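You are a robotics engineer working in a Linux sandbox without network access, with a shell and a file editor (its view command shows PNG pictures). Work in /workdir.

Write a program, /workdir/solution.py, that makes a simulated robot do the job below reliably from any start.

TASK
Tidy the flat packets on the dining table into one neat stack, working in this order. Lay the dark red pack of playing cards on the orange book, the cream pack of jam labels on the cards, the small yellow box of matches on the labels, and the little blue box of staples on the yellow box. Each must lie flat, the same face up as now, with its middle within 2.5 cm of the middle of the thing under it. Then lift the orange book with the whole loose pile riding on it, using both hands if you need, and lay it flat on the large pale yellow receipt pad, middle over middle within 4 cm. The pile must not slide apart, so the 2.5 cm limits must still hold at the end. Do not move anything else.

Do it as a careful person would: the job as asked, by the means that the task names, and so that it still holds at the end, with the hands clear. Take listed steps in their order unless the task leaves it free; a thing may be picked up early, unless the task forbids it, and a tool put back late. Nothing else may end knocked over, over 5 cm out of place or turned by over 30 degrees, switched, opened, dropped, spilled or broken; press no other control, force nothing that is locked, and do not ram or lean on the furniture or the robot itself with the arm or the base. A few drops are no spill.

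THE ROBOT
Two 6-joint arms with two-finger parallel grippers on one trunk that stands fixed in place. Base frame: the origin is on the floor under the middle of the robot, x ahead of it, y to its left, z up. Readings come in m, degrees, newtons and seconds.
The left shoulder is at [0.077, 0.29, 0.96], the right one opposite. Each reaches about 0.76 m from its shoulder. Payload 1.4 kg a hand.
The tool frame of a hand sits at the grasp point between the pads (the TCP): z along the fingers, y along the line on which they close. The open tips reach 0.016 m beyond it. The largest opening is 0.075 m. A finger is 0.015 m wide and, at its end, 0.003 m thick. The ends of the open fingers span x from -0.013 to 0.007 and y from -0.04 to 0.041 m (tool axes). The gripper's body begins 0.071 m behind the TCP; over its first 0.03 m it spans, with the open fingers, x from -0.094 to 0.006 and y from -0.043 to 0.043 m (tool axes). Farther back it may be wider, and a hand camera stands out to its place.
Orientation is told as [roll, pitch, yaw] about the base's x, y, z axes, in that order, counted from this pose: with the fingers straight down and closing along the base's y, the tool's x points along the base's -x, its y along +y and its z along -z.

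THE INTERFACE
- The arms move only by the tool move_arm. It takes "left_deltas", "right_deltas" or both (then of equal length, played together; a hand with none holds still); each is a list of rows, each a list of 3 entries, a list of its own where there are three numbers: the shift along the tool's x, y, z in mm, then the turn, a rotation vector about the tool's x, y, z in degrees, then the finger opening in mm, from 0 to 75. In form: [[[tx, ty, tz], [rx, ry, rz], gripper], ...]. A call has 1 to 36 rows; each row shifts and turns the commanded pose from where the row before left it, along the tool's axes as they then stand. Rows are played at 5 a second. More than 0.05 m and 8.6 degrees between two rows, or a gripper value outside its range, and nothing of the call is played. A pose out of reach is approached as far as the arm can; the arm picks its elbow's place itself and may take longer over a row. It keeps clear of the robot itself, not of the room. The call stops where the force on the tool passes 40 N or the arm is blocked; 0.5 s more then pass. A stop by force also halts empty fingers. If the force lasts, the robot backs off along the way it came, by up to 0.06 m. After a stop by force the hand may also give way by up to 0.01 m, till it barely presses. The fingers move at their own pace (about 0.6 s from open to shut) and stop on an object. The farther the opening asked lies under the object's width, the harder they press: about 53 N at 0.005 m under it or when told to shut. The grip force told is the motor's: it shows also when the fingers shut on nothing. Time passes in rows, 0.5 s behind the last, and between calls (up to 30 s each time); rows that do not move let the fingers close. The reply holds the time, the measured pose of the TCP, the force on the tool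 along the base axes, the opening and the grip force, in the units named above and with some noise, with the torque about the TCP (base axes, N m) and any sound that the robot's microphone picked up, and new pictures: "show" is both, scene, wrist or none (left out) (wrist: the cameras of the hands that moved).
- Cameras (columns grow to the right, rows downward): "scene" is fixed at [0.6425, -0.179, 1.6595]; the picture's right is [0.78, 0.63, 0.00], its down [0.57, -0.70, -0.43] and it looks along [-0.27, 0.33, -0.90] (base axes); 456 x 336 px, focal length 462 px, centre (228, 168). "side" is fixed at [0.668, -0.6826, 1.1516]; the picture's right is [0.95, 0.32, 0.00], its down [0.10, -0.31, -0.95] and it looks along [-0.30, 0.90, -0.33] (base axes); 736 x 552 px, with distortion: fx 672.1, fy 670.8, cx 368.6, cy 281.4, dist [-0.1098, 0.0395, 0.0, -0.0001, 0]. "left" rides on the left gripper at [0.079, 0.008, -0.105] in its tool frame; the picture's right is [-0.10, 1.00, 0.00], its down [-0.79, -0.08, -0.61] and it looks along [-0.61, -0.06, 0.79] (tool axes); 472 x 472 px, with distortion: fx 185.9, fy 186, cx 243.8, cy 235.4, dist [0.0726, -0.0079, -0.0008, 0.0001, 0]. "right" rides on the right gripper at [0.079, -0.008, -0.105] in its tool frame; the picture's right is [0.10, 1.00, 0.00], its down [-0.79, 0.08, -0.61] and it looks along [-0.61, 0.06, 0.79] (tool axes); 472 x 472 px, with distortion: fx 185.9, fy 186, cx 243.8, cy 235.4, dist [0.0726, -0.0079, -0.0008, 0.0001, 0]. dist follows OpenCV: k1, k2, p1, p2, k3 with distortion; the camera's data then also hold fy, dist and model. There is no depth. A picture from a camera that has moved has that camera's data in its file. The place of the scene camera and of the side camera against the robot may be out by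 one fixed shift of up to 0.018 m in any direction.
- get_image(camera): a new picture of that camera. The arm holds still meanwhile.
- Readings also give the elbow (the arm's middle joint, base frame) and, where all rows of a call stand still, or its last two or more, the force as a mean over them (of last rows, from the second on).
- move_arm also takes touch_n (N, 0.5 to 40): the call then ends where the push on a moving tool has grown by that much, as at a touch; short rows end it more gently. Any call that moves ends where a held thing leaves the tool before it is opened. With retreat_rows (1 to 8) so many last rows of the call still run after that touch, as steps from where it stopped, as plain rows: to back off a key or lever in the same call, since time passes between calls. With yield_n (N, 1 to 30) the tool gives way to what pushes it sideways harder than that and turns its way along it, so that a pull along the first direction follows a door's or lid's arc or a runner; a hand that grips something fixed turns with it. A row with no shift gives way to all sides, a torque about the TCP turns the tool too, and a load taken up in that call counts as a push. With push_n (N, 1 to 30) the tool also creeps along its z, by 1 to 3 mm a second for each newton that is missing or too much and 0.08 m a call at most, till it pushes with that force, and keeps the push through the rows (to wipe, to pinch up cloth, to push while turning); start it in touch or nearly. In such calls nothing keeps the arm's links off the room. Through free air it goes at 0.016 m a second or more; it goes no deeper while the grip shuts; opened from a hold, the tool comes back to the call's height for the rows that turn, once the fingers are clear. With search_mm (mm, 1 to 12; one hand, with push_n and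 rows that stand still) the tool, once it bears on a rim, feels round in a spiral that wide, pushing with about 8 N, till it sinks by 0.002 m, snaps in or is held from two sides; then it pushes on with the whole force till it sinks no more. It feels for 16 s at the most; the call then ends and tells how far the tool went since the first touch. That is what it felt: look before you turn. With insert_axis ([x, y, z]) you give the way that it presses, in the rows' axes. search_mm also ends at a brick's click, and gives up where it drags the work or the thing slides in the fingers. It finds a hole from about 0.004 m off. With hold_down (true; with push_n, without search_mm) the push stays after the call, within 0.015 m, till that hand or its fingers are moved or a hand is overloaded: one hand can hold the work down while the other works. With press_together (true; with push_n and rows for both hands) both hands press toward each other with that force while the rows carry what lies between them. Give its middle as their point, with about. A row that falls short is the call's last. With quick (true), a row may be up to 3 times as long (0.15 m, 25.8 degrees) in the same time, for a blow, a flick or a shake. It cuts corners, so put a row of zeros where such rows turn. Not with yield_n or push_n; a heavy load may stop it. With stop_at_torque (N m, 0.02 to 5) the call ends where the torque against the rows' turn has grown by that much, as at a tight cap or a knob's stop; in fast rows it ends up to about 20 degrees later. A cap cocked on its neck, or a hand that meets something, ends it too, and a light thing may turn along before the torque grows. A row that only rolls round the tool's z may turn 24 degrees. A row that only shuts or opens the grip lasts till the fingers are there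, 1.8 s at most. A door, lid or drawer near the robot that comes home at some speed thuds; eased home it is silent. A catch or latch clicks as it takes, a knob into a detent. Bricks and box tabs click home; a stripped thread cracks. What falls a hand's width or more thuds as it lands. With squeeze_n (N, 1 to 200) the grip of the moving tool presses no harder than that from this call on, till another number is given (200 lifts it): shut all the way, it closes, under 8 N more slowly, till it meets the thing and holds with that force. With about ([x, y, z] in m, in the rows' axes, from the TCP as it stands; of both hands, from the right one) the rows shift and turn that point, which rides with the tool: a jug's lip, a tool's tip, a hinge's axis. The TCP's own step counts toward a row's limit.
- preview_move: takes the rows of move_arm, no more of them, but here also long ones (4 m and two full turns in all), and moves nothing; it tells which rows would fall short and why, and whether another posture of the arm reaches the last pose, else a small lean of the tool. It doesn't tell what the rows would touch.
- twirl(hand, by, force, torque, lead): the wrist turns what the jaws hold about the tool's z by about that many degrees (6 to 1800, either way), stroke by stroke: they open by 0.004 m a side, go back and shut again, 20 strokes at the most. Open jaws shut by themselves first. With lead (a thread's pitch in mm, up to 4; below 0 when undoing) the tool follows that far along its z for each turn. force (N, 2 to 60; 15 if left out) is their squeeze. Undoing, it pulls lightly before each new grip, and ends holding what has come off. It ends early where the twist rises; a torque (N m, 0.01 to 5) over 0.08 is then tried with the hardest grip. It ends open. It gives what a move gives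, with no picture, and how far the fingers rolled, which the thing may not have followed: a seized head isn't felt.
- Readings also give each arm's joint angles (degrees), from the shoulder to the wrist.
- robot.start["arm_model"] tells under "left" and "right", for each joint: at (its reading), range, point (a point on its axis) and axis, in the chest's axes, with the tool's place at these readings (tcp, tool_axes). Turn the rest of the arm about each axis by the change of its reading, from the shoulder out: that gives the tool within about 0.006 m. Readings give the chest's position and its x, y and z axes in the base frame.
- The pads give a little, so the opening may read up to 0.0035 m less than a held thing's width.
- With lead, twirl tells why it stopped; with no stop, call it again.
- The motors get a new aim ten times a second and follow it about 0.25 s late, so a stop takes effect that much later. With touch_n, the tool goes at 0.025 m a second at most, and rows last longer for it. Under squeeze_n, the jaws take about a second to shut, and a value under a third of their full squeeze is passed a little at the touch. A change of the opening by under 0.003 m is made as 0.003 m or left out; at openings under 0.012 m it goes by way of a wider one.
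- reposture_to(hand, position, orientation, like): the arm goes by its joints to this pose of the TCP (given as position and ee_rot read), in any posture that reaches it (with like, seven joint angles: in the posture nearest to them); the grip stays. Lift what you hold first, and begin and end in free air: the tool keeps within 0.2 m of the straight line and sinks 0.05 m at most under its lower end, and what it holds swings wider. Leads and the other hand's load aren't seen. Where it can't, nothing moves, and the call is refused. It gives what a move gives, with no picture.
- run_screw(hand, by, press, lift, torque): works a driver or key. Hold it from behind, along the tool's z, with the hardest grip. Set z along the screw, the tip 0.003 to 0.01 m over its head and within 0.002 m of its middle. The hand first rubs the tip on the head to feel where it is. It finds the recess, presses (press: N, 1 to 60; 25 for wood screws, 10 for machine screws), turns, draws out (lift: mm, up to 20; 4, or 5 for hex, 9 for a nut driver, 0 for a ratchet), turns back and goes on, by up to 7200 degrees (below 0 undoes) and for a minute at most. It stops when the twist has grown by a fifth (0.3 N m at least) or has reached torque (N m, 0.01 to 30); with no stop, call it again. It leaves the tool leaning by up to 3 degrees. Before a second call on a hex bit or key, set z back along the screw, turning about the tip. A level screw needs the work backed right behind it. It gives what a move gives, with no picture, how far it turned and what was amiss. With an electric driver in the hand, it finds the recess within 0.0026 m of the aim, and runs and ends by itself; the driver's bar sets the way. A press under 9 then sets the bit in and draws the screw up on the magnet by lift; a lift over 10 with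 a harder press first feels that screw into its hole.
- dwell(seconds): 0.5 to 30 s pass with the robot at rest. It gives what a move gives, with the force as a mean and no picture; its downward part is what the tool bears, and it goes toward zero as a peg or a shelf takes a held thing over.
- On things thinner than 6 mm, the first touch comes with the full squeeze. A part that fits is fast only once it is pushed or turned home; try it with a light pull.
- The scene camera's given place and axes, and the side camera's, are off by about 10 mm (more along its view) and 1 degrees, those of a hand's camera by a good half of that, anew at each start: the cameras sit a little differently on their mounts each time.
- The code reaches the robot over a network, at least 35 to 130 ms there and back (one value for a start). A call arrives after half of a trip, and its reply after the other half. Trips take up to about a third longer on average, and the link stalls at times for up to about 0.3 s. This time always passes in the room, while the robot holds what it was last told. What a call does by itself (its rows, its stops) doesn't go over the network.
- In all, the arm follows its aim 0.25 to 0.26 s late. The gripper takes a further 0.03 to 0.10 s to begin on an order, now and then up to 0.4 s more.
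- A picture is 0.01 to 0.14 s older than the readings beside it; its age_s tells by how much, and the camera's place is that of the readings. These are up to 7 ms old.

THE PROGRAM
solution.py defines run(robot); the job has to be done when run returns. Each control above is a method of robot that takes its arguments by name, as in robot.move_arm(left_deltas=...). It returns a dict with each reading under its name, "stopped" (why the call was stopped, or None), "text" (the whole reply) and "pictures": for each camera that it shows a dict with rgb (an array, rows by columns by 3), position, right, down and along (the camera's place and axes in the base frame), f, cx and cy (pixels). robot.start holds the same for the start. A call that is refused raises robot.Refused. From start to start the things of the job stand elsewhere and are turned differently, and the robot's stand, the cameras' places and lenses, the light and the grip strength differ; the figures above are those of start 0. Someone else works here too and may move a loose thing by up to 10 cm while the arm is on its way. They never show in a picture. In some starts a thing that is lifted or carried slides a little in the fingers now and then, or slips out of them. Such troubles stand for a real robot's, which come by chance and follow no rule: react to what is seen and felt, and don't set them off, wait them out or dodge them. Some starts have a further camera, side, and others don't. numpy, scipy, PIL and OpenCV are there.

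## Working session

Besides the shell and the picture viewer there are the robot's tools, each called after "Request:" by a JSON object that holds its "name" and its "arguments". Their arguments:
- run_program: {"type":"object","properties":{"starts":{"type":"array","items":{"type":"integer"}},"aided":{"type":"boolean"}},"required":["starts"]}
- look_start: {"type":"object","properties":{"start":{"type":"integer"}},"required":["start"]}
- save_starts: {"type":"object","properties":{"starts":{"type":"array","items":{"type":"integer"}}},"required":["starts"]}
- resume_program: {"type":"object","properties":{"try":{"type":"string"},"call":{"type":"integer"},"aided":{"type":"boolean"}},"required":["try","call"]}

Start 0 reads:
time_s: 0.0
left_position: [0.3024, 0.1384, 0.9669]
left_ee_rot: [-0.2, 0.3, -0.2]
left_ft_force: [0.5, 0.5, -0.5]
left_moment: [-0.02, -0.01, -0.01]
left_opening: 0.0751
left_grip_force: 0.1
left_joint angles: [29.2, 12.5, 0.0, 93.6, 73.9, 89.7, 29.1]
left_elbow: [0.128, 0.262, 1.2178]
right_position: [0.3035, -0.1379, 0.9673]
right_ee_rot: [0.4, -0.1, 0.0]
right_ft_force: [-0.1, -0.1, -0.7]
right_moment: [0.02, 0.0, 0.0]
right_opening: 0.0751
right_grip_force: 0.1
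right_joint angles: [29.3, 12.5, 0.0, 93.6, 73.6, 89.7, 29.2]
right_elbow: [0.127, -0.2622, 1.2178]
chest position: [-0.0, -0.0002, 0.96]
chest axes: [[1.0, -0.0004, 0.0], [0.0004, 1.0, 0.0], [0.0, 0.0, 1.0]]
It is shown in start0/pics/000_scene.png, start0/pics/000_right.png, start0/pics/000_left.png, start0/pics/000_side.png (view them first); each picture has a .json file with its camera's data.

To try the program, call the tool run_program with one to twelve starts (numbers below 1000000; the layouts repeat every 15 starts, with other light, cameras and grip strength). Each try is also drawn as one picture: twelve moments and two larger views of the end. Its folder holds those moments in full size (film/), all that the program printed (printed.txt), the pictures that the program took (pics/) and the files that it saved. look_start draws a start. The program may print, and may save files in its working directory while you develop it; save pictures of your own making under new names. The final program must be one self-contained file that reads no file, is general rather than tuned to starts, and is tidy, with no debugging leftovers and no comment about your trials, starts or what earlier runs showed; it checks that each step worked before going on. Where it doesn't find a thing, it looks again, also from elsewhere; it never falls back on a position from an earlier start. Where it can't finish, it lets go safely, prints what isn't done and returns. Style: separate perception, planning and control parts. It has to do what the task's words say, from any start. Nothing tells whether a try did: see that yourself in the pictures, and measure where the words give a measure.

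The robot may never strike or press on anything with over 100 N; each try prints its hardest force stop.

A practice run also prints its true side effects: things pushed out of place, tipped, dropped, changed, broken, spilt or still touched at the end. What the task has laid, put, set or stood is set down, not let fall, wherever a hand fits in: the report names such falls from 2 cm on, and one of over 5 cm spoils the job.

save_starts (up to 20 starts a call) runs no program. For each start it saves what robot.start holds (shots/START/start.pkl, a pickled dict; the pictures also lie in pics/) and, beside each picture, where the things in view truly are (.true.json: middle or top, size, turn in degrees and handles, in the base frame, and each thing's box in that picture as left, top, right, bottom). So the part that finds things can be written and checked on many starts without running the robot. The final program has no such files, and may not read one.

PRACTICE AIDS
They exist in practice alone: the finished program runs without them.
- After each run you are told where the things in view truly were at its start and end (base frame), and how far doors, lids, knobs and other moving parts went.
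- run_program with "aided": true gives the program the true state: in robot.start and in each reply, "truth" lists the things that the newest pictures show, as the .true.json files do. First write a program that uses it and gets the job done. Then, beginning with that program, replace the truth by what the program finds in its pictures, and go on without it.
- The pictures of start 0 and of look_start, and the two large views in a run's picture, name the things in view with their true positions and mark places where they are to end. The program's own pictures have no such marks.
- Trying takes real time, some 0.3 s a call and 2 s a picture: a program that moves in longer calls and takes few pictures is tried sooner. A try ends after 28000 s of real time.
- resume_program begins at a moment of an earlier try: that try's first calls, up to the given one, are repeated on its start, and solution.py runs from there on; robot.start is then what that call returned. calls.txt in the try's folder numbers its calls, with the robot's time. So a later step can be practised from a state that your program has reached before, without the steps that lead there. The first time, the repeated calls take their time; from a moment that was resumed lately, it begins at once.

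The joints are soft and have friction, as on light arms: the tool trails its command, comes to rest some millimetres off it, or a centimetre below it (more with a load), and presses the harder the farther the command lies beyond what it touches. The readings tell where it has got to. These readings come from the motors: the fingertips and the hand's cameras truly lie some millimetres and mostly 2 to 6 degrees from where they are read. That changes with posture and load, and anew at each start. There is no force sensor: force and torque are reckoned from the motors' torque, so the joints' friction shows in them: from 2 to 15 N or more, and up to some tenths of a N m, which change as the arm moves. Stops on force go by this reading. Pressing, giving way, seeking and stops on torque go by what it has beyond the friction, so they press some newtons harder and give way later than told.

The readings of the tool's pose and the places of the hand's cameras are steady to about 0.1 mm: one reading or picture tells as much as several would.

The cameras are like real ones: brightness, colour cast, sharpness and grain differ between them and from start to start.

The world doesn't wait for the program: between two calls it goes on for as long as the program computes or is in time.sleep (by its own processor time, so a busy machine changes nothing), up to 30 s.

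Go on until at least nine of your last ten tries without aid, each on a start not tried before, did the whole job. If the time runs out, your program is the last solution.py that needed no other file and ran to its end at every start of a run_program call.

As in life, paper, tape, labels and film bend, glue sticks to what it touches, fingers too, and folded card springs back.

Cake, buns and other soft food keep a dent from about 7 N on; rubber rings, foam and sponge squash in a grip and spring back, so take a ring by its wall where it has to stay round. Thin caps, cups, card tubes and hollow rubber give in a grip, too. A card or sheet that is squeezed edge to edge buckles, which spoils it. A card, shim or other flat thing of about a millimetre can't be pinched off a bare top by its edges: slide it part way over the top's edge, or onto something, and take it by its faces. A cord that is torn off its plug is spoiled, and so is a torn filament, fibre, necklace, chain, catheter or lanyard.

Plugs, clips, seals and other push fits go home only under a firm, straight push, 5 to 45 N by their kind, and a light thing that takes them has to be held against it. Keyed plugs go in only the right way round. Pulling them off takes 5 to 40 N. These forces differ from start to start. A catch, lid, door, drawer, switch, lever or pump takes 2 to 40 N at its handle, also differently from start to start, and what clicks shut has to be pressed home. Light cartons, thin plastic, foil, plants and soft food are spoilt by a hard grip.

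```bash
cd /workdir; ls -laR . | head -50; cat start0/pics/*.json; nproc; free -g; python3 -c "import cv2, scipy, numpy; print(cv2.__version__, scipy.__version__, numpy.__version__)"; python3 --version
```

```text
.:
total 16
drwxr-xr-x  4 agent agent 4096 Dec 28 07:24 .
drwxr-xr-x 22 root  root  4096 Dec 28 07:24 ..
drwxr-xr-x  2 agent agent 4096 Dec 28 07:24 pics
drwxr-xr-x  3 agent agent 4096 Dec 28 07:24 start0

./pics:
total 8
drwxr-xr-x 2 agent agent 4096 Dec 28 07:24 .
drwxr-xr-x 4 agent agent 4096 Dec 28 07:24 ..

./start0:
total 12
drwxr-xr-x 3 agent agent 4096 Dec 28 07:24 .
drwxr-xr-x 4 agent agent 4096 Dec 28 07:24 ..
drwxr-xr-x 2 agent agent 4096 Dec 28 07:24 pics

./start0/pics:
total 1460
drwxr-xr-x 2 agent agent   4096 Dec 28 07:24 .
drwxr-xr-x 3 agent agent   4096 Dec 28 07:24 ..
-rw-r--r-- 1 agent agent    278 Jan  1  1970 000_left.json
-rw-r--r-- 1 agent agent 315375 Jan  1  1970 000_left.png
-rw-r--r-- 1 agent agent    278 Jan  1  1970 000_right.json
-rw-r--r-- 1 agent agent 327417 Jan  1  1970 000_right.png
-rw-r--r-- 1 agent agent    194 Jan  1  1970 000_scene.json
-rw-r--r-- 1 agent agent 282588 Jan  1  1970 000_scene.png
-rw-r--r-- 1 agent agent    272 Jan  1  1970 000_side.json
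-rw-r--r-- 1 agent agent 542455 Jan  1  1970 000_side.png
{"position": [0.2239, 0.1469, 1.0723], "right": [0.1005, 0.995, -0.0036], "down": [0.7898, -0.0776, 0.6084], "along": [0.6051, -0.0641, -0.7936], "f": 185.9, "cx": 243.8, "cy": 235.4, "fy": 186.0, "dist": [0.0726, -0.0079, -0.0008, 0.0001, 0], "model": "radial", "age_s": 0.027}{"position": [0.2231, -0.1474, 1.0715], "right": [-0.0981, 0.9951, 0.0081], "down": [0.7861, 0.0725, 0.6138], "along": [0.6102, 0.0666, -0.7894], "f": 185.9, "cx": 243.8, "cy": 235.4, "fy": 186.0, "dist": [0.0726, -0.0079, -0.0008, 0.0001, 0], "model": "radial", "age_s": 0.051}{"position": [0.6425, -0.179, 1.6595], "right": [0.7779, 0.6284, 0.0], "down": [0.5679, -0.703, -0.4281], "along": [-0.269, 0.333, -0.9037], "f": 461.6, "cx": 228.0, "cy": 168.0, "age_s": 0.054}{"position": [0.668, -0.6826, 1.1516], "right": [0.947, 0.3212, 0.0], "down": [0.1047, -0.3086, -0.9454], "along": [-0.3037, 0.8953, -0.3259], "f": 672.1, "cx": 368.6, "cy": 281.4, "fy": 670.8, "dist": [-0.1098, 0.0395, 0.0, -0.0001, 0], "model": "radial", "age_s": 0.041}2
               total        used        free      shared  buff/cache   available
Mem:               3           0           3           0           0           3
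Swap:              0           0           0
4.12.0 1.16.1 2.3.5
Python 3.13.15
```

View /workdir/start0/pics/000_scene.png

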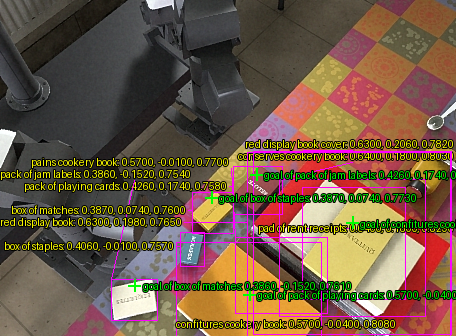

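View /workdir/start0/pics/000_right.png

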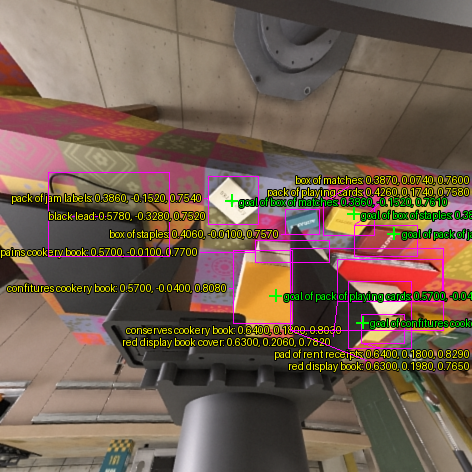

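View /workdir/start0/pics/000_left.png

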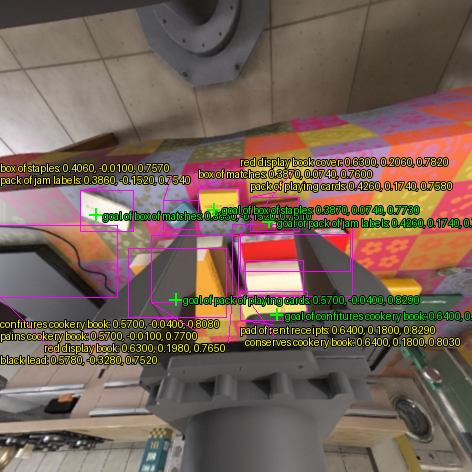

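View /workdir/start0/pics/000_side.png

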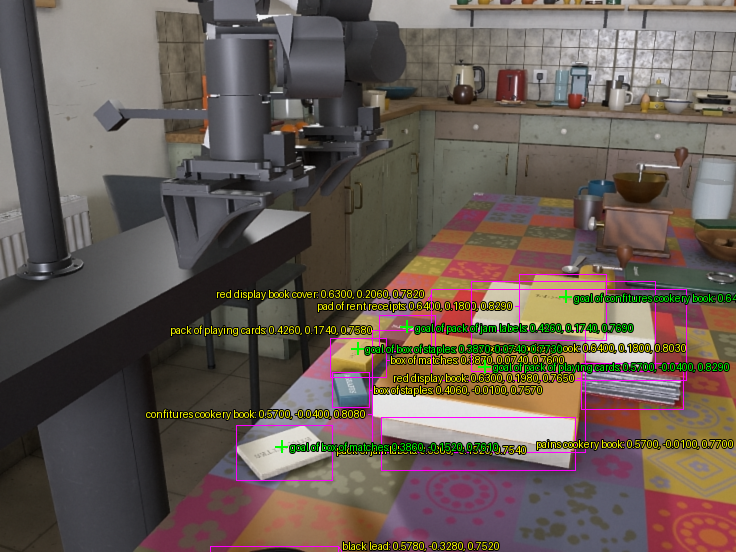

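Request:
{"name": "save_starts", "arguments": {"starts": [0,1,2,3,4,5,6,7,8,9,10,11,12,13,14,15,16,17,18,19]}}

```text
shots/0: start.pkl, pics/000_scene.true.json, pics/000_right.true.json, pics/000_left.true.json, pics/000_side.true.json
shots/1: start.pkl, pics/000_scene.true.json, pics/000_right.true.json, pics/000_left.true.json, pics/000_side.true.json
shots/2: start.pkl, pics/000_scene.true.json, pics/000_right.true.json, pics/000_left.true.json, pics/000_side.true.json
shots/3: start.pkl, pics/000_scene.true.json, pics/000_right.true.json, pics/000_left.true.json, pics/000_side.true.json
shots/4: start.pkl, pics/000_scene.true.json, pics/000_right.true.json, pics/000_left.true.json, pics/000_side.true.json
shots/5: start.pkl, pics/000_scene.true.json, pics/000_right.true.json, pics/000_left.true.json, pics/000_side.true.json
shots/6: start.pkl, pics/000_scene.true.json, pics/000_right.true.json, pics/000_left.true.json, pics/000_side.true.json
shots/7: start.pkl, pics/000_scene.true.json, pics/000_right.true.json, pics/000_left.true.json, pics/000_side.true.json
shots/8: start.pkl, pics/000_scene.true.json, pics/000_right.true.json, pics/000_left.true.json, pics/000_side.true.json
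shots/9: start.pkl, pics/000_scene.true.json, pics/000_right.true.json, pics/000_left.true.json, pics/000_side.true.json
shots/10: start.pkl, pics/000_scene.true.json, pics/000_right.true.json, pics/000_left.true.json, pics/000_side.true.json
shots/11: start.pkl, pics/000_scene.true.json, pics/000_right.true.json, pics/000_left.true.json, pics/000_side.true.json
shots/12: start.pkl, pics/000_scene.true.json, pics/000_right.true.json, pics/000_left.true.json, pics/000_side.true.json
shots/13: start.pkl, pics/000_scene.true.json, pics/000_right.true.json, pics/000_left.true.json, pics/000_side.true.json
shots/14: start.pkl, pics/000_scene.true.json, pics/000_right.true.json, pics/000_left.true.json, pics/000_side.true.json
shots/15: start.pkl, pics/000_scene.true.json, pics/000_right.true.json, pics/000_left.true.json, pics/000_side.true.json
shots/16: start.pkl, pics/000_scene.true.json, pics/000_right.true.json, pics/000_left.true.json, pics/000_side.true.json
shots/17: start.pkl, pics/000_scene.true.json, pics/000_right.true.json, pics/000_left.true.json, pics/000_side.true.json
shots/18: start.pkl, pics/000_scene.true.json, pics/000_right.true.json, pics/000_left.true.json, pics/000_side.true.json
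shots/19: start.pkl, pics/000_scene.true.json, pics/000_right.true.json, pics/000_left.true.json, pics/000_side.true.json
```

```bash
cd /workdir; ls shots/0 shots/0/pics; cat shots/0/pics/000_scene.true.json; echo; python3 -c "
import pickle, numpy as np
d=pickle.load(open('shots/0/start.pkl','rb'))
for k,v in d.items():
    if k=='pictures':
        for c,p in v.items(): print(c,{a:(b.shape if a=='rgb' else b) for a,b in p.items()})
    else: print(k,repr(v))
"
```

```text
shots/0:
pics
start.pkl

shots/0/pics:
000_left.json
000_left.png
000_left.true.json
000_right.json
000_right.png
000_right.true.json
000_scene.json
000_scene.png
000_scene.true.json
000_side.json
000_side.png
000_side.true.json
{"time_s": 0.0, "things": [{"name": "pack of playing cards", "centre": [0.426, 0.174, 0.758], "size": [0.06, 0.09, 0.016], "yaw": 180.0, "tilt": 0, "foot_top_z": [0.75, 0.766], "box": [233, 166, 282, 214]}, {"name": "confitures cookery book", "centre": [0.57, -0.04, 0.808], "size": [0.036, 0.15, 0.2], "yaw": 90.0, "tilt": 90, "foot_top_z": [0.79, 0.826], "box": [176, 242, 321, 336]}, {"name": "pack of jam labels", "centre": [0.386, -0.152, 0.754], "size": [0.08, 0.06, 0.008], "yaw": -128.0, "tilt": 0, "foot_top_z": [0.75, 0.758], "box": [111, 279, 157, 320]}, {"name": "box of matches", "centre": [0.387, 0.074, 0.76], "size": [0.07, 0.05, 0.02], "yaw": -95.0, "tilt": 0, "foot_top_z": [0.75, 0.77], "box": [192, 192, 233, 233]}, {"name": "box of staples", "centre": [0.406, -0.01, 0.757], "size": [0.06, 0.035, 0.015], "yaw": -61.0, "tilt": 0, "foot_top_z": [0.75, 0.765], "box": [180, 232, 204, 266]}, {"name": "pad of rent receipts", "centre": [0.64, 0.18, 0.829], "size": [0.1, 0.19, 0.012], "yaw": 180.0, "tilt": 0, "foot_top_z": [0.823, 0.835], "box": [302, 187, 405, 299]}, {"name":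 "pains cookery book", "centre": [0.57, -0.01, 0.77], "size": [0.04, 0.15, 0.2], "yaw": 90.0, "tilt": 90, "foot_top_z": [0.75, 0.79], "box": [235, 237, 327, 313]}, {"name": "conserves cookery book", "centre": [0.64, 0.18, 0.803], "size": [0.04, 0.15, 0.22], "yaw": 92.0, "tilt": 90, "foot_top_z": [0.783, 0.823], "box": [279, 179, 425, 316]}, {"name": "red display book cover", "centre": [0.63, 0.206, 0.782], "handles": [[0.63, 0.11, 0.782]], "moves": "turns", "axis": [-1.0, 0.0, 0.0], "pivot": [0.63, 0.313, 0.782], "now": -0.0, "shut_open": [0.0, 170.0], "box": [253, 151, 451, 334]}, {"name": "red display book", "centre": [0.63, 0.198, 0.765], "size": [0.233, 0.32, 0.031], "yaw": -90.0, "tilt": 0, "foot_top_z": [0.75, 0.781], "box": [247, 152, 450, 336]}, {"name": "black lead", "centre": [0.578, -0.328, 0.752], "corners": [[0.397, -0.466, 0.752], [0.841, -0.381, 0.752], [0.795, -0.288, 0.752], [0.416, -0.306, 0.752]], "top_z": 0.752}]}
stopped None
text 'time_s: 0.0\nleft_position: [0.3024, 0.1384, 0.9669]\nleft_ee_rot: [-0.2, 0.3, -0.2]\nleft_ft_force: [0.5, 0.5, -0.5]\nleft_moment: [-0.02, -0.01, -0.01]\nleft_opening: 0.0751\nleft_grip_force: 0.1\nleft_joint angles: [29.2, 12.5, 0.0, 93.6, 73.9, 89.7, 29.1]\nleft_elbow: [0.128, 0.262, 1.2178]\nright_position: [0.3035, -0.1379, 0.9673]\nright_ee_rot: [0.4, -0.1, 0.0]\nright_ft_force: [-0.1, -0.1, -0.7]\nright_moment: [0.02, 0.0, 0.0]\nright_opening: 0.0751\nright_grip_force: 0.1\nright_joint angles: [29.3, 12.5, 0.0, 93.6, 73.6, 89.7, 29.2]\nright_elbow: [0.127, -0.2622, 1.2178]\nchest position: [-0.0, -0.0002, 0.96]\nchest axes: [[1.0, -0.0004, 0.0], [0.0004, 1.0, 0.0], [0.0, 0.0, 1.0]]'
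time_s 0.0
left_position [0.3024, 0.1384, 0.9669]
left_ee_rot [-0.2, 0.3, -0.2]
left_ft_force [0.5, 0.5, -0.5]
left_moment [-0.02, -0.01, -0.01]
left_opening 0.0751
left_grip_force 0.1
left_joint angles [29.2, 12.5, 0.0, 93.6, 73.9, 89.7, 29.1]
left_elbow [0.128, 0.262, 1.2178]
right_position [0.3035, -0.1379, 0.9673]
right_ee_rot [0.4, -0.1, 0.0]
right_ft_force [-0.1, -0.1, -0.7]
right_moment [0.02, 0.0, 0.0]
right_opening 0.0751
right_grip_force 0.1
right_joint angles [29.3, 12.5, 0.0, 93.6, 73.6, 89.7, 29.2]
right_elbow [0.127, -0.2622, 1.2178]
chest position [-0.0, -0.0002, 0.96]
chest axes [[1.0, -0.0004, 0.0], [0.0004, 1.0, 0.0], [0.0, 0.0, 1.0]]
scene {'position': array([ 0.6425, -0.179 ,  1.6595]), 'right': array([0.7779, 0.6284, 0.    ]), 'down': array([ 0.5679, -0.703 , -0.4281]), 'along': array([-0.269 ,  0.333 , -0.9037]), 'f': 461.6, 'cx': 228.0, 'cy': 168.0, 'age_s': 0.054, 'rgb': (336, 456, 3)}
right {'position': array([ 0.2231, -0.1474,  1.0715]), 'right': array([-0.0981,  0.9951,  0.0081]), 'down': array([0.7861, 0.0725, 0.6138]), 'along': array([ 0.6102,  0.0666, -0.7894]), 'f': 185.9, 'cx': 243.8, 'cy': 235.4, 'fy': 186.0, 'dist': array([ 0.0726, -0.0079, -0.0008,  0.0001,  0.    ]), 'model': 'radial', 'age_s': 0.051, 'rgb': (472, 472, 3)}
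left {'position': array([0.2239, 0.1469, 1.0723]), 'right': array([ 0.1005,  0.995 , -0.0036]), 'down': array([ 0.7898, -0.0776,  0.6084]), 'along': array([ 0.6051, -0.0641, -0.7936]), 'f': 185.9, 'cx': 243.8, 'cy': 235.4, 'fy': 186.0, 'dist': array([ 0.0726, -0.0079, -0.0008,  0.0001,  0.    ]), 'model': 'radial', 'age_s': 0.027, 'rgb': (472, 472, 3)}
side {'position': array([ 0.668 , -0.6826,  1.1516]), 'right': array([0.947 , 0.3212, 0.    ]), 'down': array([ 0.1047, -0.3086, -0.9454]), 'along': array([-0.3037,  0.8953, -0.3259]), 'f': 672.1, 'cx': 368.6, 'cy': 281.4, 'fy': 670.8, 'dist': array([-1.098e-01,  3.950e-02,  0.000e+00, -1.000e-04,  0.000e+00]), 'model': 'radial', 'age_s': 0.041, 'rgb': (552, 736, 3)}
arm_model {'left': {'at': [29.25, 12.53, 0.0, 93.64, 73.95, 89.66, 29.12], 'range': [[-148.0, 173.0], [-88.0, 118.0], [0.0, 0.0], [2.0, 175.0], [-88.0, 88.0], [2.0, 178.0], [-118.0, 118.0]], 'point': [[0.06, 0.3, -0.0409], [0.0774, 0.2902, 0.0], [0.0774, 0.2902, 0.0], [0.1274, 0.2622, 0.2577], [0.3473, 0.1391, 0.2471], [0.3816, 0.1199, 0.173], [0.347, 0.139, 0.1378]], 'axis': [[0.0, 0.0, -1.0], [0.4886, 0.8725, 0.0], [0.0, 0.0, 0.0], [0.4886, 0.8725, 0.0], [0.4886, 0.8725, 0.0], [0.8725, -0.4886, -0.0021], [0.0047, 0.0041, 1.0]], 'slides': [False, False, False, False, False, False, False], 'tcp': [0.3024, 0.1386, 0.007], 'tool_axes': [[-1.0, 0.0023, 0.0047], [0.0023, 1.0, -0.0041], [-0.0047, -0.0041, -1.0]]}, 'right': {'at': [29.3, 12.47, 0.0, 93.61, 73.64, 89.7, 29.24], 'range': [[-148.0, 173.0], [-88.0, 118.0], [0.0, 0.0], [2.0, 175.0], [-88.0, 88.0], [2.0, 178.0], [-118.0, 118.0]], 'point': [[0.06, -0.3, -0.0409], [0.0774, -0.2902, 0.0], [0.0774, -0.2902, 0.0], [0.1271, -0.2623, 0.2578], [0.3469, -0.1389, 0.2476], [0.3817, -0.1194, 0.1738], [0.3473, -0.1385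, 0.1383]], 'axis': [[0.0, 0.0, 1.0], [-0.4894, 0.872, 0.0], [0.0, 0.0, 0.0], [-0.4894, 0.872, 0.0], [-0.4894, 0.872, 0.0], [-0.872, -0.4894, -0.0048], [0.0017, 0.0069, -1.0]], 'slides': [False, False, False, False, False, False, False], 'tcp': [0.3035, -0.1377, 0.0072], 'tool_axes': [[-1.0, -0.0012, -0.0017], [-0.0012, 1.0, 0.0069], [0.0017, 0.0069, -1.0]]}}
```

```bash
cd /workdir; python3 -c "
import pickle, json, glob, numpy as np
for s in range(20):
    d=pickle.load(open(f'shots/{s}/start.pkl','rb'))
    T={}
    for f in glob.glob(f'shots/{s}/pics/*.true.json'):
        for t in json.load(open(f))['things']: T[t['name']]=t
    print('==',s, list(d['pictures']), d['left_position'], d['right_position'], d['chest position'], d['pictures']['scene']['position'], d['pictures']['scene']['along'],d['pictures']['scene']['f'],d['pictures']['scene']['rgb'].shape)
    for n,t in sorted(T.items()):
        print('   ',n,t.get('centre'),t.get('size'),t.get('yaw'),t.get('foot_top_z'))
"
```

```text
== 0 ['scene', 'right', 'left', 'side'] [0.3024, 0.1384, 0.9669] [0.3035, -0.1379, 0.9673] [-0.0, -0.0002, 0.96] [ 0.6425 -0.179   1.6595] [-0.269   0.333  -0.9037] 461.6 (336, 456, 3)
    black lead [0.578, -0.328, 0.752] None None None
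    box of matches [0.387, 0.074, 0.76] [0.07, 0.05, 0.02] -95.0 [0.75, 0.77]
    box of staples [0.406, -0.01, 0.757] [0.06, 0.035, 0.015] -61.0 [0.75, 0.765]
    confitures cookery book [0.57, -0.04, 0.808] [0.036, 0.15, 0.2] 90.0 [0.79, 0.826]
    conserves cookery book [0.64, 0.18, 0.803] [0.04, 0.15, 0.22] 92.0 [0.783, 0.823]
    pack of jam labels [0.386, -0.152, 0.754] [0.08, 0.06, 0.008] -128.0 [0.75, 0.758]
    pack of playing cards [0.426, 0.174, 0.758] [0.06, 0.09, 0.016] 180.0 [0.75, 0.766]
    pad of rent receipts [0.64, 0.18, 0.829] [0.1, 0.19, 0.012] 180.0 [0.823, 0.835]
    pains cookery book [0.57, -0.01, 0.77] [0.04, 0.15, 0.2] 90.0 [0.75, 0.79]
    red display book [0.63, 0.198, 0.765] [0.233, 0.32, 0.031] -90.0 [0.75, 0.781]
    red display book cover [0.63, 0.206, 0.782] None None None
== 1 ['scene', 'right', 'left', 'side'] [0.295, 0.1552, 1.0076] [0.3075, -0.1294, 0.9962] [-0.0001, 0.0001, 0.96] [0.523  0.2006 1.6958] [-0.1682 -0.1041 -0.9802] 353.1 (336, 456, 3)
    black lead [0.578, -0.378, 0.752] None None None
    box of matches [0.417, 0.092, 0.76] [0.07, 0.05, 0.02] -180.0 [0.75, 0.77]
    box of staples [0.399, -0.001, 0.757] [0.06, 0.035, 0.015] -138.0 [0.75, 0.765]
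    confitures cookery book [0.57, -0.09, 0.808] [0.036, 0.15, 0.2] 90.0 [0.79, 0.826]
    conserves cookery book [0.64, 0.13, 0.803] [0.04, 0.15, 0.22] 92.0 [0.783, 0.823]
    pack of jam labels [0.446, -0.195, 0.754] [0.08, 0.06, 0.008] -170.0 [0.75, 0.758]
    pack of playing cards [0.36, 0.282, 0.758] [0.06, 0.09, 0.016] 180.0 [0.75, 0.766]
    pad of rent receipts [0.64, 0.13, 0.829] [0.1, 0.19, 0.012] 180.0 [0.823, 0.835]
    pains cookery book [0.57, -0.06, 0.77] [0.04, 0.15, 0.2] 90.0 [0.75, 0.79]
    red display book [0.63, 0.148, 0.765] [0.233, 0.32, 0.031] -90.0 [0.75, 0.781]
    red display book cover [0.63, 0.156, 0.782] None None None
== 2 ['scene', 'right', 'left', 'side'] [0.245, 0.4893, 0.9656] [0.3073, -0.1275, 0.9667] [-0.0001, 0.0, 0.96] [0.4225 0.0476 1.7545] [-0.0435  0.1417 -0.989 ] 333.6 (336, 456, 3)
    black lead [0.578, -0.328, 0.752] None None None
    box of matches [0.416, 0.105, 0.76] [0.07, 0.05, 0.02] 172.0 [0.75, 0.77]
    box of staples [0.4, 0.006, 0.757] [0.06, 0.035, 0.015] -36.0 [0.75, 0.765]
    confitures cookery book [0.57, -0.04, 0.808] [0.036, 0.15, 0.2] 90.0 [0.79, 0.826]
    pack of jam labels [0.423, -0.199, 0.754] [0.08, 0.06, 0.008] 51.0 [0.75, 0.758]
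    pack of playing cards [0.379, 0.371, 0.758] [0.06, 0.09, 0.016] 180.0 [0.75, 0.766]
    pad of rent receipts [0.64, 0.18, 0.829] [0.1, 0.19, 0.012] 180.0 [0.823, 0.835]
    pains cookery book [0.57, -0.01, 0.77] [0.04, 0.15, 0.2] 90.0 [0.75, 0.79]
== 3 ['scene', 'right', 'left', 'side'] [0.258, 0.4642, 1.0179] [0.2606, -0.0788, 1.0034] [0.0, 0.0, 0.96] [0.3328 0.2052 1.7551] [ 0.073  -0.1303 -0.9888] 374.4 (336, 456, 3)
    box of matches [0.406, 0.09, 0.76] [0.07, 0.05, 0.02] -87.0 [0.75, 0.77]
    box of staples [0.413, -0.019, 0.757] [0.06, 0.035, 0.015] -58.0 [0.75, 0.765]
    confitures cookery book [0.57, -0.09, 0.808] [0.036, 0.15, 0.2] 90.0 [0.79, 0.826]
    pack of jam labels [0.489, -0.244, 0.754] [0.08, 0.06, 0.008] -153.0 [0.75, 0.758]
    pack of playing cards [0.377, 0.278, 0.758] [0.06, 0.09, 0.016] 180.0 [0.75, 0.766]
    pad of rent receipts [0.64, 0.13, 0.829] [0.1, 0.19, 0.012] 180.0 [0.823, 0.835]
    pains cookery book [0.57, -0.06, 0.77] [0.04, 0.15, 0.2] 90.0 [0.75, 0.79]
== 4 ['scene', 'right', 'left', 'side'] [0.3033, 0.1364, 0.9673] [0.2548, -0.0956, 1.0251] [-0.0, 0.0, 0.9601] [0.5096 0.014  1.7101] [-0.177   0.0375 -0.9835] 361.6 (336, 456, 3)
    box of matches [0.398, 0.099, 0.76] [0.07, 0.05, 0.02] -87.0 [0.75, 0.77]
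    box of staples [0.383, 0.019, 0.757] [0.06, 0.035, 0.015] 169.0 [0.75, 0.765]
    confitures cookery book [0.57, -0.09, 0.808] [0.036, 0.15, 0.2] 90.0 [0.79, 0.826]
    conserves cookery book [0.64, 0.13, 0.803] [0.04, 0.15, 0.22] 92.0 [0.783, 0.823]
    pack of jam labels [0.429, -0.189, 0.754] [0.08, 0.06, 0.008] 173.0 [0.75, 0.758]
    pack of playing cards [0.359, 0.209, 0.758] [0.06, 0.09, 0.016] 180.0 [0.75, 0.766]
    pad of rent receipts [0.64, 0.13, 0.829] [0.1, 0.19, 0.012] 180.0 [0.823, 0.835]
    pains cookery book [0.57, -0.06, 0.77] [0.04, 0.15, 0.2] 90.0 [0.75, 0.79]
    red display book [0.63, 0.148, 0.765] [0.233, 0.32, 0.031] -90.0 [0.75, 0.781]
    red display book cover [0.63, 0.156, 0.782] None None None
== 5 ['scene', 'right', 'left', 'side'] [0.3468, 0.1816, 0.968] [0.3196, -0.0914, 0.9669] [0.0001, 0.0002, 0.9599] [0.5919 0.1146 2.0279] [-0.1642 -0.0239 -0.9861] 461.6 (336, 456, 3)
    black lead [0.578, -0.328, 0.752] None None None
    box of matches [0.397, 0.112, 0.76] [0.07, 0.05, 0.02] 42.0 [0.75, 0.77]
    box of staples [0.382, 0.018, 0.757] [0.06, 0.035, 0.015] 51.0 [0.75, 0.765]
    confitures cookery book [0.57, -0.04, 0.808] [0.036, 0.15, 0.2] 90.0 [0.79, 0.826]
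    conserves cookery book [0.64, 0.18, 0.803] [0.04, 0.15, 0.22] 92.0 [0.783, 0.823]
    pack of jam labels [0.392, -0.081, 0.754] [0.08, 0.06, 0.008] -90.0 [0.75, 0.758]
    pack of playing cards [0.414, 0.261, 0.758] [0.06, 0.09, 0.016] -180.0 [0.75, 0.766]
    pad of rent receipts [0.64, 0.18, 0.829] [0.1, 0.19, 0.012] 180.0 [0.823, 0.835]
    pains cookery book [0.57, -0.01, 0.77] [0.04, 0.15, 0.2] 90.0 [0.75, 0.79]
    red display book [0.63, 0.198, 0.765] [0.233, 0.32, 0.031] -90.0 [0.75, 0.781]
    red display book cover [0.63, 0.206, 0.782] None None None
    torch button [0.649, 0.41, 0.77] None None None
== 6 ['scene', 'right', 'left', 'side'] [0.3075, 0.1257, 0.9675] [0.3025, -0.1385, 0.9985] [0.0, -0.0, 0.9602] [ 0.4876 -0.0396  1.7204] [-0.1163  0.1345 -0.9841] 423.3 (336, 456, 3)
    black lead [0.578, -0.378, 0.752] None None None
    box of matches [0.378, 0.021, 0.76] [0.07, 0.05, 0.02] 24.0 [0.75, 0.77]
    box of staples [0.403, -0.061, 0.757] [0.06, 0.035, 0.015] 25.0 [0.75, 0.765]
    confitures cookery book [0.57, -0.09, 0.808] [0.036, 0.15, 0.2] 90.0 [0.79, 0.826]
    conserves cookery book [0.64, 0.13, 0.803] [0.04, 0.15, 0.22] 92.0 [0.783, 0.823]
    pack of jam labels [0.411, -0.17, 0.754] [0.08, 0.06, 0.008] -113.0 [0.75, 0.758]
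    pack of playing cards [0.353, 0.319, 0.758] [0.06, 0.09, 0.016] 180.0 [0.75, 0.766]
    pad of rent receipts [0.64, 0.13, 0.829] [0.1, 0.19, 0.012] 180.0 [0.823, 0.835]
    pains cookery book [0.57, -0.06, 0.77] [0.04, 0.15, 0.2] 90.0 [0.75, 0.79]
    red display book [0.63, 0.148, 0.765] [0.233, 0.32, 0.031] -90.0 [0.75, 0.781]
    red display book cover [0.63, 0.156, 0.782] None None None
== 7 ['scene', 'right', 'left', 'side'] [0.2977, 0.1494, 0.9672] [0.3226, -0.0852, 0.9676] [0.0001, 0.0001, 0.9601] [0.6899 0.1342 1.6583] [-0.358  -0.0183 -0.9336] 355.0 (336, 456, 3)
    black lead [0.578, -0.328, 0.752] None None None
    box of matches [0.406, 0.206, 0.76] [0.07, 0.05, 0.02] 35.0 [0.75, 0.77]
    box of staples [0.351, 0.007, 0.757] [0.06, 0.035, 0.015] -69.0 [0.75, 0.765]
    confitures cookery book [0.57, -0.04, 0.808] [0.036, 0.15, 0.2] 90.0 [0.79, 0.826]
    conserves cookery book [0.64, 0.18, 0.803] [0.04, 0.15, 0.22] 92.0 [0.783, 0.823]
    pack of jam labels [0.452, -0.176, 0.754] [0.08, 0.06, 0.008] -180.0 [0.75, 0.758]
    pack of playing cards [0.356, 0.352, 0.758] [0.06, 0.09, 0.016] 180.0 [0.75, 0.766]
    pad of rent receipts [0.64, 0.18, 0.829] [0.1, 0.19, 0.012] 180.0 [0.823, 0.835]
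    pains cookery book [0.57, -0.01, 0.77] [0.04, 0.15, 0.2] 90.0 [0.75, 0.79]
    red display book [0.63, 0.198, 0.765] [0.233, 0.32, 0.031] -90.0 [0.75, 0.781]
    red display book cover [0.63, 0.206, 0.782] None None None
== 8 ['scene', 'right', 'left', 'side'] [0.2809, 0.438, 1.0248] [0.294, -0.157, 1.0076] [0.0, -0.0001, 0.9601] [0.5492 0.226  1.7404] [-0.2077 -0.2034 -0.9568] 363.9 (336, 456, 3)
    box of matches [0.393, 0.012, 0.76] [0.07, 0.05, 0.02] 175.0 [0.75, 0.77]
    box of staples [0.384, -0.186, 0.757] [0.06, 0.035, 0.015] 82.0 [0.75, 0.765]
    confitures cookery book [0.57, -0.14, 0.808] [0.036, 0.15, 0.2] 90.0 [0.79, 0.826]
    pack of jam labels [0.389, -0.272, 0.754] [0.08, 0.06, 0.008] 3.0 [0.75, 0.758]
    pack of playing cards [0.425, 0.257, 0.758] [0.06, 0.09, 0.016] 180.0 [0.75, 0.766]
    pad of rent receipts [0.64, 0.08, 0.829] [0.1, 0.19, 0.012] 180.0 [0.823, 0.835]
    pains cookery book [0.57, -0.11, 0.77] [0.04, 0.15, 0.2] 90.0 [0.75, 0.79]
== 9 ['scene', 'right', 'left', 'side'] [0.29, 0.1671, 0.9996] [0.3149, -0.1116, 0.9667] [-0.0001, -0.0002, 0.9599] [ 0.5614 -0.0703  1.6983] [-0.2114  0.2311 -0.9497] 376.0 (336, 456, 3)
    black lead [0.578, -0.378, 0.752] None None None
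    box of matches [0.409, 0.084, 0.76] [0.07, 0.05, 0.02] -69.0 [0.75, 0.77]
    box of staples [0.422, -0.014, 0.757] [0.06, 0.035, 0.015] 80.0 [0.75, 0.765]
    confitures cookery book [0.57, -0.09, 0.808] [0.036, 0.15, 0.2] 90.0 [0.79, 0.826]
    conserves cookery book [0.64, 0.13, 0.803] [0.04, 0.15, 0.22] 92.0 [0.783, 0.823]
    pack of jam labels [0.419, -0.213, 0.754] [0.08, 0.06, 0.008] 0.0 [0.75, 0.758]
    pack of playing cards [0.367, 0.277, 0.758] [0.06, 0.09, 0.016] 180.0 [0.75, 0.766]
    pad of rent receipts [0.64, 0.13, 0.829] [0.1, 0.19, 0.012] 180.0 [0.823, 0.835]
    pains cookery book [0.57, -0.06, 0.77] [0.04, 0.15, 0.2] 90.0 [0.75, 0.79]
    red display book [0.63, 0.148, 0.765] [0.233, 0.32, 0.031] -90.0 [0.75, 0.781]
    red display book cover [0.63, 0.156, 0.782] None None None
== 10 ['scene', 'right', 'left', 'side'] [0.3464, 0.1923, 0.9677] [0.3003, -0.1455, 0.9671] [-0.0, 0.0001, 0.9602] [0.557  0.0774 1.6911] [-0.2082 -0.0132 -0.978 ] 354.6 (336, 456, 3)
    black lead [0.578, -0.378, 0.752] None None None
    box of matches [0.353, 0.148, 0.76] [0.07, 0.05, 0.02] -93.0 [0.75, 0.77]
    box of staples [0.417, -0.073, 0.757] [0.06, 0.035, 0.015] 67.0 [0.75, 0.765]
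    confitures cookery book [0.57, -0.09, 0.808] [0.036, 0.15, 0.2] 90.0 [0.79, 0.826]
    conserves cookery book [0.64, 0.13, 0.803] [0.04, 0.15, 0.22] 92.0 [0.783, 0.823]
    pack of jam labels [0.476, -0.243, 0.754] [0.08, 0.06, 0.008] 8.0 [0.75, 0.758]
    pack of playing cards [0.422, 0.309, 0.758] [0.06, 0.09, 0.016] 180.0 [0.75, 0.766]
    pad of rent receipts [0.64, 0.13, 0.829] [0.1, 0.19, 0.012] 180.0 [0.823, 0.835]
    pains cookery book [0.57, -0.06, 0.77] [0.04, 0.15, 0.2] 90.0 [0.75, 0.79]
    red display book [0.63, 0.148, 0.765] [0.233, 0.32, 0.031] -90.0 [0.75, 0.781]
    red display book cover [0.63, 0.156, 0.782] None None None
    torch button [0.649, 0.36, 0.77] None None None
    torch crank [0.712, 0.41, 0.819] None None None
    wind-up torch [0.68, 0.388, 0.77] [0.133, 0.06, 0.04] -90.0 [0.75, 0.79]
== 11 ['scene', 'right', 'left', 'side'] [0.2559, 0.4743, 1.02] [0.3133, -0.1118, 0.9676] [0.0001, 0.0001, 0.96] [0.416  0.1881 1.7628] [-0.0332 -0.1064 -0.9938] 444.4 (336, 456, 3)
    black lead [0.578, -0.378, 0.752] None None None
    box of matches [0.365, 0.141, 0.76] [0.07, 0.05, 0.02] 140.0 [0.75, 0.77]
    box of staples [0.401, -0.009, 0.757] [0.06, 0.035, 0.015] 68.0 [0.75, 0.765]
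    confitures cookery book [0.57, -0.09, 0.808] [0.036, 0.15, 0.2] 90.0 [0.79, 0.826]
    conserves cookery book [0.64, 0.13, 0.803] [0.04, 0.15, 0.22] 92.0 [0.783, 0.823]
    pack of jam labels [0.487, -0.243, 0.754] [0.08, 0.06, 0.008] 85.0 [0.75, 0.758]
    pack of playing cards [0.437, 0.327, 0.758] [0.06, 0.09, 0.016] 180.0 [0.75, 0.766]
    pad of rent receipts [0.64, 0.13, 0.829] [0.1, 0.19, 0.012] 180.0 [0.823, 0.835]
    pains cookery book [0.57, -0.06, 0.77] [0.04, 0.15, 0.2] 90.0 [0.75, 0.79]
== 12 ['scene', 'right', 'left', 'side'] [0.3133, 0.1146, 0.9676] [0.2992, -0.1471, 0.9671] [-0.0002, 0.0, 0.9601] [ 0.7364 -0.0856  2.0373] [-0.3077  0.1091 -0.9452] 461.6 (336, 456, 3)
    black lead [0.578, -0.378, 0.752] None None None
    box of matches [0.358, -0.022, 0.76] [0.07, 0.05, 0.02] 93.0 [0.75, 0.77]
    box of staples [0.421, -0.038, 0.757] [0.06, 0.035, 0.015] 91.0 [0.75, 0.765]
    confitures cookery book [0.57, -0.09, 0.808] [0.036, 0.15, 0.2] 90.0 [0.79, 0.826]
    conserves cookery book [0.64, 0.13, 0.803] [0.04, 0.15, 0.22] 92.0 [0.783, 0.823]
    pack of jam labels [0.445, -0.228, 0.754] [0.08, 0.06, 0.008] -120.0 [0.75, 0.758]
    pack of playing cards [0.352, 0.196, 0.758] [0.06, 0.09, 0.016] 180.0 [0.75, 0.766]
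    pad of rent receipts [0.64, 0.13, 0.829] [0.1, 0.19, 0.012] 180.0 [0.823, 0.835]
    pains cookery book [0.57, -0.06, 0.77] [0.04, 0.15, 0.2] 90.0 [0.75, 0.79]
    red display book [0.63, 0.148, 0.765] [0.233, 0.32, 0.031] -90.0 [0.75, 0.781]
    red display book cover [0.63, 0.156, 0.782] None None None
== 13 ['scene', 'right', 'left', 'side'] [0.2647, 0.0631, 0.9672] [0.2985, -0.1482, 0.9666] [0.0001, 0.0, 0.9599] [ 0.4016 -0.2872  2.0218] [ 0.001   0.244  -0.9698] 461.6 (336, 456, 3)
    black lead [0.578, -0.428, 0.752] None None None
    box of matches [0.394, 0.016, 0.76] [0.07, 0.05, 0.02] 152.0 [0.75, 0.77]
    box of staples [0.345, -0.206, 0.757] [0.06, 0.035, 0.015] 96.0 [0.75, 0.765]
    confitures cookery book [0.57, -0.14, 0.808] [0.036, 0.15, 0.2] 90.0 [0.79, 0.826]
    conserves cookery book [0.64, 0.08, 0.803] [0.04, 0.15, 0.22] 92.0 [0.783, 0.823]
    pack of jam labels [0.425, -0.243, 0.754] [0.08, 0.06, 0.008] -9.0 [0.75, 0.758]
    pack of playing cards [0.427, 0.222, 0.758] [0.06, 0.09, 0.016] 180.0 [0.75, 0.766]
    pad of rent receipts [0.64, 0.08, 0.829] [0.1, 0.19, 0.012] 180.0 [0.823, 0.835]
    pains cookery book [0.57, -0.11, 0.77] [0.04, 0.15, 0.2] 90.0 [0.75, 0.79]
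    red display book [0.63, 0.098, 0.765] [0.233, 0.32, 0.031] -90.0 [0.75, 0.781]
    red display book cover [0.63, 0.106, 0.782] None None None
== 14 ['scene', 'right', 'left', 'side'] [0.2801, 0.4395, 1.0085] [0.3326, -0.2108, 0.967] [0.0001, -0.0001, 0.9601] [0.2638 0.2189 1.7451] [ 0.1163 -0.2176 -0.9691] 370.8 (336, 456, 3)
    black lead [0.578, -0.428, 0.752] None None None
    box of matches [0.407, 0.028, 0.76] [0.07, 0.05, 0.02] 169.0 [0.75, 0.77]
    box of staples [0.367, -0.146, 0.757] [0.06, 0.035, 0.015] 99.0 [0.75, 0.765]
    confitures cookery book [0.57, -0.14, 0.808] [0.036, 0.15, 0.2] 90.0 [0.79, 0.826]
    pack of jam labels [0.363, -0.293, 0.754] [0.08, 0.06, 0.008] 95.0 [0.75, 0.758]
    pack of playing cards [0.415, 0.237, 0.758] [0.06, 0.09, 0.016] 180.0 [0.75, 0.766]
    pad of rent receipts [0.64, 0.08, 0.829] [0.1, 0.19, 0.012] 180.0 [0.823, 0.835]
    pains cookery book [0.57, -0.11, 0.77] [0.04, 0.15, 0.2] 90.0 [0.75, 0.79]
    teaspoon [0.64, 0.508, 0.754] [0.138, 0.031, 0.008] -100.0 [0.75, 0.758]
== 15 ['scene', 'right', 'left', 'side'] [0.2543, 0.4746, 1.004] [0.2581, -0.0869, 1.0212] [0.0001, 0.0, 0.9601] [0.4568 0.0259 1.7281] [-0.1142  0.1767 -0.9776] 342.8 (336, 456, 3)
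    box of matches [0.387, 0.074, 0.76] [0.07, 0.05, 0.02] -95.0 [0.75, 0.77]
    box of staples [0.406, -0.01, 0.757] [0.06, 0.035, 0.015] -61.0 [0.75, 0.765]
    confitures cookery book [0.57, -0.04, 0.808] [0.036, 0.15, 0.2] 90.0 [0.79, 0.826]
    pack of jam labels [0.386, -0.152, 0.754] [0.08, 0.06, 0.008] -128.0 [0.75, 0.758]
    pack of playing cards [0.426, 0.174, 0.758] [0.06, 0.09, 0.016] 180.0 [0.75, 0.766]
    pad of rent receipts [0.64, 0.18, 0.829] [0.1, 0.19, 0.012] 180.0 [0.823, 0.835]
    pains cookery book [0.57, -0.01, 0.77] [0.04, 0.15, 0.2] 90.0 [0.75, 0.79]
== 16 ['scene', 'right', 'left', 'side'] [0.2576, 0.4712, 0.9657] [0.3095, -0.1246, 0.9684] [0.0, 0.0001, 0.9599] [0.3582 0.2198 1.7275] [ 0.0511 -0.16   -0.9858] 395.3 (336, 456, 3)
    black lead [0.578, -0.378, 0.752] None None None
    box of matches [0.417, 0.092, 0.76] [0.07, 0.05, 0.02] -180.0 [0.75, 0.77]
    box of staples [0.399, -0.001, 0.757] [0.06, 0.035, 0.015] -138.0 [0.75, 0.765]
    confitures cookery book [0.57, -0.09, 0.808] [0.036, 0.15, 0.2] 90.0 [0.79, 0.826]
    pack of jam labels [0.446, -0.195, 0.754] [0.08, 0.06, 0.008] -170.0 [0.75, 0.758]
    pack of playing cards [0.36, 0.282, 0.758] [0.06, 0.09, 0.016] 180.0 [0.75, 0.766]
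    pad of rent receipts [0.64, 0.13, 0.829] [0.1, 0.19, 0.012] 180.0 [0.823, 0.835]
    pains cookery book [0.57, -0.06, 0.77] [0.04, 0.15, 0.2] 90.0 [0.75, 0.79]
    teaspoon [0.64, 0.558, 0.754] [0.138, 0.031, 0.008] -100.0 [0.75, 0.758]
    torch button [0.649, 0.36, 0.77] None None None
== 17 ['scene', 'right', 'left', 'side'] [0.2985, 0.1508, 0.9954] [0.3182, -0.0975, 0.9668] [-0.0, 0.0001, 0.96] [0.5442 0.0762 1.7233] [-0.2058  0.0414 -0.9777] 372.9 (336, 456, 3)
    black lead [0.578, -0.328, 0.752] None None None
    box of matches [0.416, 0.105, 0.76] [0.07, 0.05, 0.02] 172.0 [0.75, 0.77]
    box of staples [0.4, 0.006, 0.757] [0.06, 0.035, 0.015] -36.0 [0.75, 0.765]
    confitures cookery book [0.57, -0.04, 0.808] [0.036, 0.15, 0.2] 90.0 [0.79, 0.826]
    conserves cookery book [0.64, 0.18, 0.803] [0.04, 0.15, 0.22] 92.0 [0.783, 0.823]
    pack of jam labels [0.423, -0.199, 0.754] [0.08, 0.06, 0.008] 51.0 [0.75, 0.758]
    pack of playing cards [0.379, 0.371, 0.758] [0.06, 0.09, 0.016] 180.0 [0.75, 0.766]
    pad of rent receipts [0.64, 0.18, 0.829] [0.1, 0.19, 0.012] 180.0 [0.823, 0.835]
    pains cookery book [0.57, -0.01, 0.77] [0.04, 0.15, 0.2] 90.0 [0.75, 0.79]
    red display book [0.63, 0.198, 0.765] [0.233, 0.32, 0.031] -90.0 [0.75, 0.781]
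    red display book cover [0.63, 0.206, 0.782] None None None
== 18 ['scene', 'right', 'left', 'side'] [0.2604, 0.4677, 0.9659] [0.2982, -0.1508, 0.967] [0.0, 0.0002, 0.9599] [0.6768 0.1575 1.7208] [-0.2872 -0.1036 -0.9523] 382.7 (336, 456, 3)
    black lead [0.578, -0.378, 0.752] None None None
    box of matches [0.406, 0.09, 0.76] [0.07, 0.05, 0.02] -87.0 [0.75, 0.77]
    box of staples [0.413, -0.019, 0.757] [0.06, 0.035, 0.015] -58.0 [0.75, 0.765]
    confitures cookery book [0.57, -0.09, 0.808] [0.036, 0.15, 0.2] 90.0 [0.79, 0.826]
    pack of jam labels [0.489, -0.244, 0.754] [0.08, 0.06, 0.008] -153.0 [0.75, 0.758]
    pack of playing cards [0.377, 0.278, 0.758] [0.06, 0.09, 0.016] 180.0 [0.75, 0.766]
    pad of rent receipts [0.64, 0.13, 0.829] [0.1, 0.19, 0.012] 180.0 [0.823, 0.835]
    pains cookery book [0.57, -0.06, 0.77] [0.04, 0.15, 0.2] 90.0 [0.75, 0.79]
    teaspoon [0.64, 0.558, 0.754] [0.138, 0.031, 0.008] -100.0 [0.75, 0.758]
== 19 ['scene', 'right', 'left', 'side'] [0.3059, 0.1303, 0.9672] [0.2554, -0.0938, 1.0125] [0.0, -0.0001, 0.9601] [0.5993 0.2468 1.6562] [-0.2343 -0.1809 -0.9552] 358.3 (336, 456, 3)
    box of matches [0.398, 0.099, 0.76] [0.07, 0.05, 0.02] -87.0 [0.75, 0.77]
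    box of staples [0.383, 0.019, 0.757] [0.06, 0.035, 0.015] 169.0 [0.75, 0.765]
    confitures cookery book [0.57, -0.09, 0.808] [0.036, 0.15, 0.2] 90.0 [0.79, 0.826]
    conserves cookery book [0.64, 0.13, 0.803] [0.04, 0.15, 0.22] 92.0 [0.783, 0.823]
    pack of jam labels [0.429, -0.189, 0.754] [0.08, 0.06, 0.008] 173.0 [0.75, 0.758]
    pack of playing cards [0.359, 0.209, 0.758] [0.06, 0.09, 0.016] 180.0 [0.75, 0.766]
    pad of rent receipts [0.64, 0.13, 0.829] [0.1, 0.19, 0.012] 180.0 [0.823, 0.835]
    pains cookery book [0.57, -0.06, 0.77] [0.04, 0.15, 0.2] 90.0 [0.75, 0.79]
    red display book [0.63, 0.148, 0.765] [0.233, 0.32, 0.031] -90.0 [0.75, 0.781]
    red display book cover [0.63, 0.156, 0.782] None None None
```

```bash
cd /workdir; mkdir -p dev; cat > dev/mont.py <<'E'
import sys, cv2, numpy as np
def mont(files, out, cols=3, scale=1.0, labels=None):
    ims=[cv2.imread(f) if isinstance(f,str) else f for f in files]
    ims=[cv2.resize(i,None,fx=scale,fy=scale,interpolation=cv2.INTER_CUBIC if scale>1 else cv2.INTER_AREA) for i in ims]
    h=max(i.shape[0] for i in ims); w=max(i.shape[1] for i in ims)
    rows=(len(ims)+cols-1)//cols
    M=np.zeros((rows*h,cols*w,3),np.uint8)
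    for k,i in enumerate(ims):
        r,c=divmod(k,cols)
        i=i.copy()
        if labels: cv2.putText(i,str(labels[k]),(4,16),0,0.5,(0,255,0),1)
        M[r*h:r*h+i.shape[0],c*w:c*w+i.shape[1]]=i
    cv2.imwrite(out,M)
if __name__=='__main__':
    mont(sys.argv[4:],sys.argv[1],int(sys.argv[2]),float(sys.argv[3]),[f.split('/')[-1] if not f.startswith('shots') else f.split('/')[1] for f in sys.argv[4:]])
E
python3 dev/mont.py dev/m.png 4 1 shots/{0..15}/pics/000_scene.png
```

```text
(no output)
```

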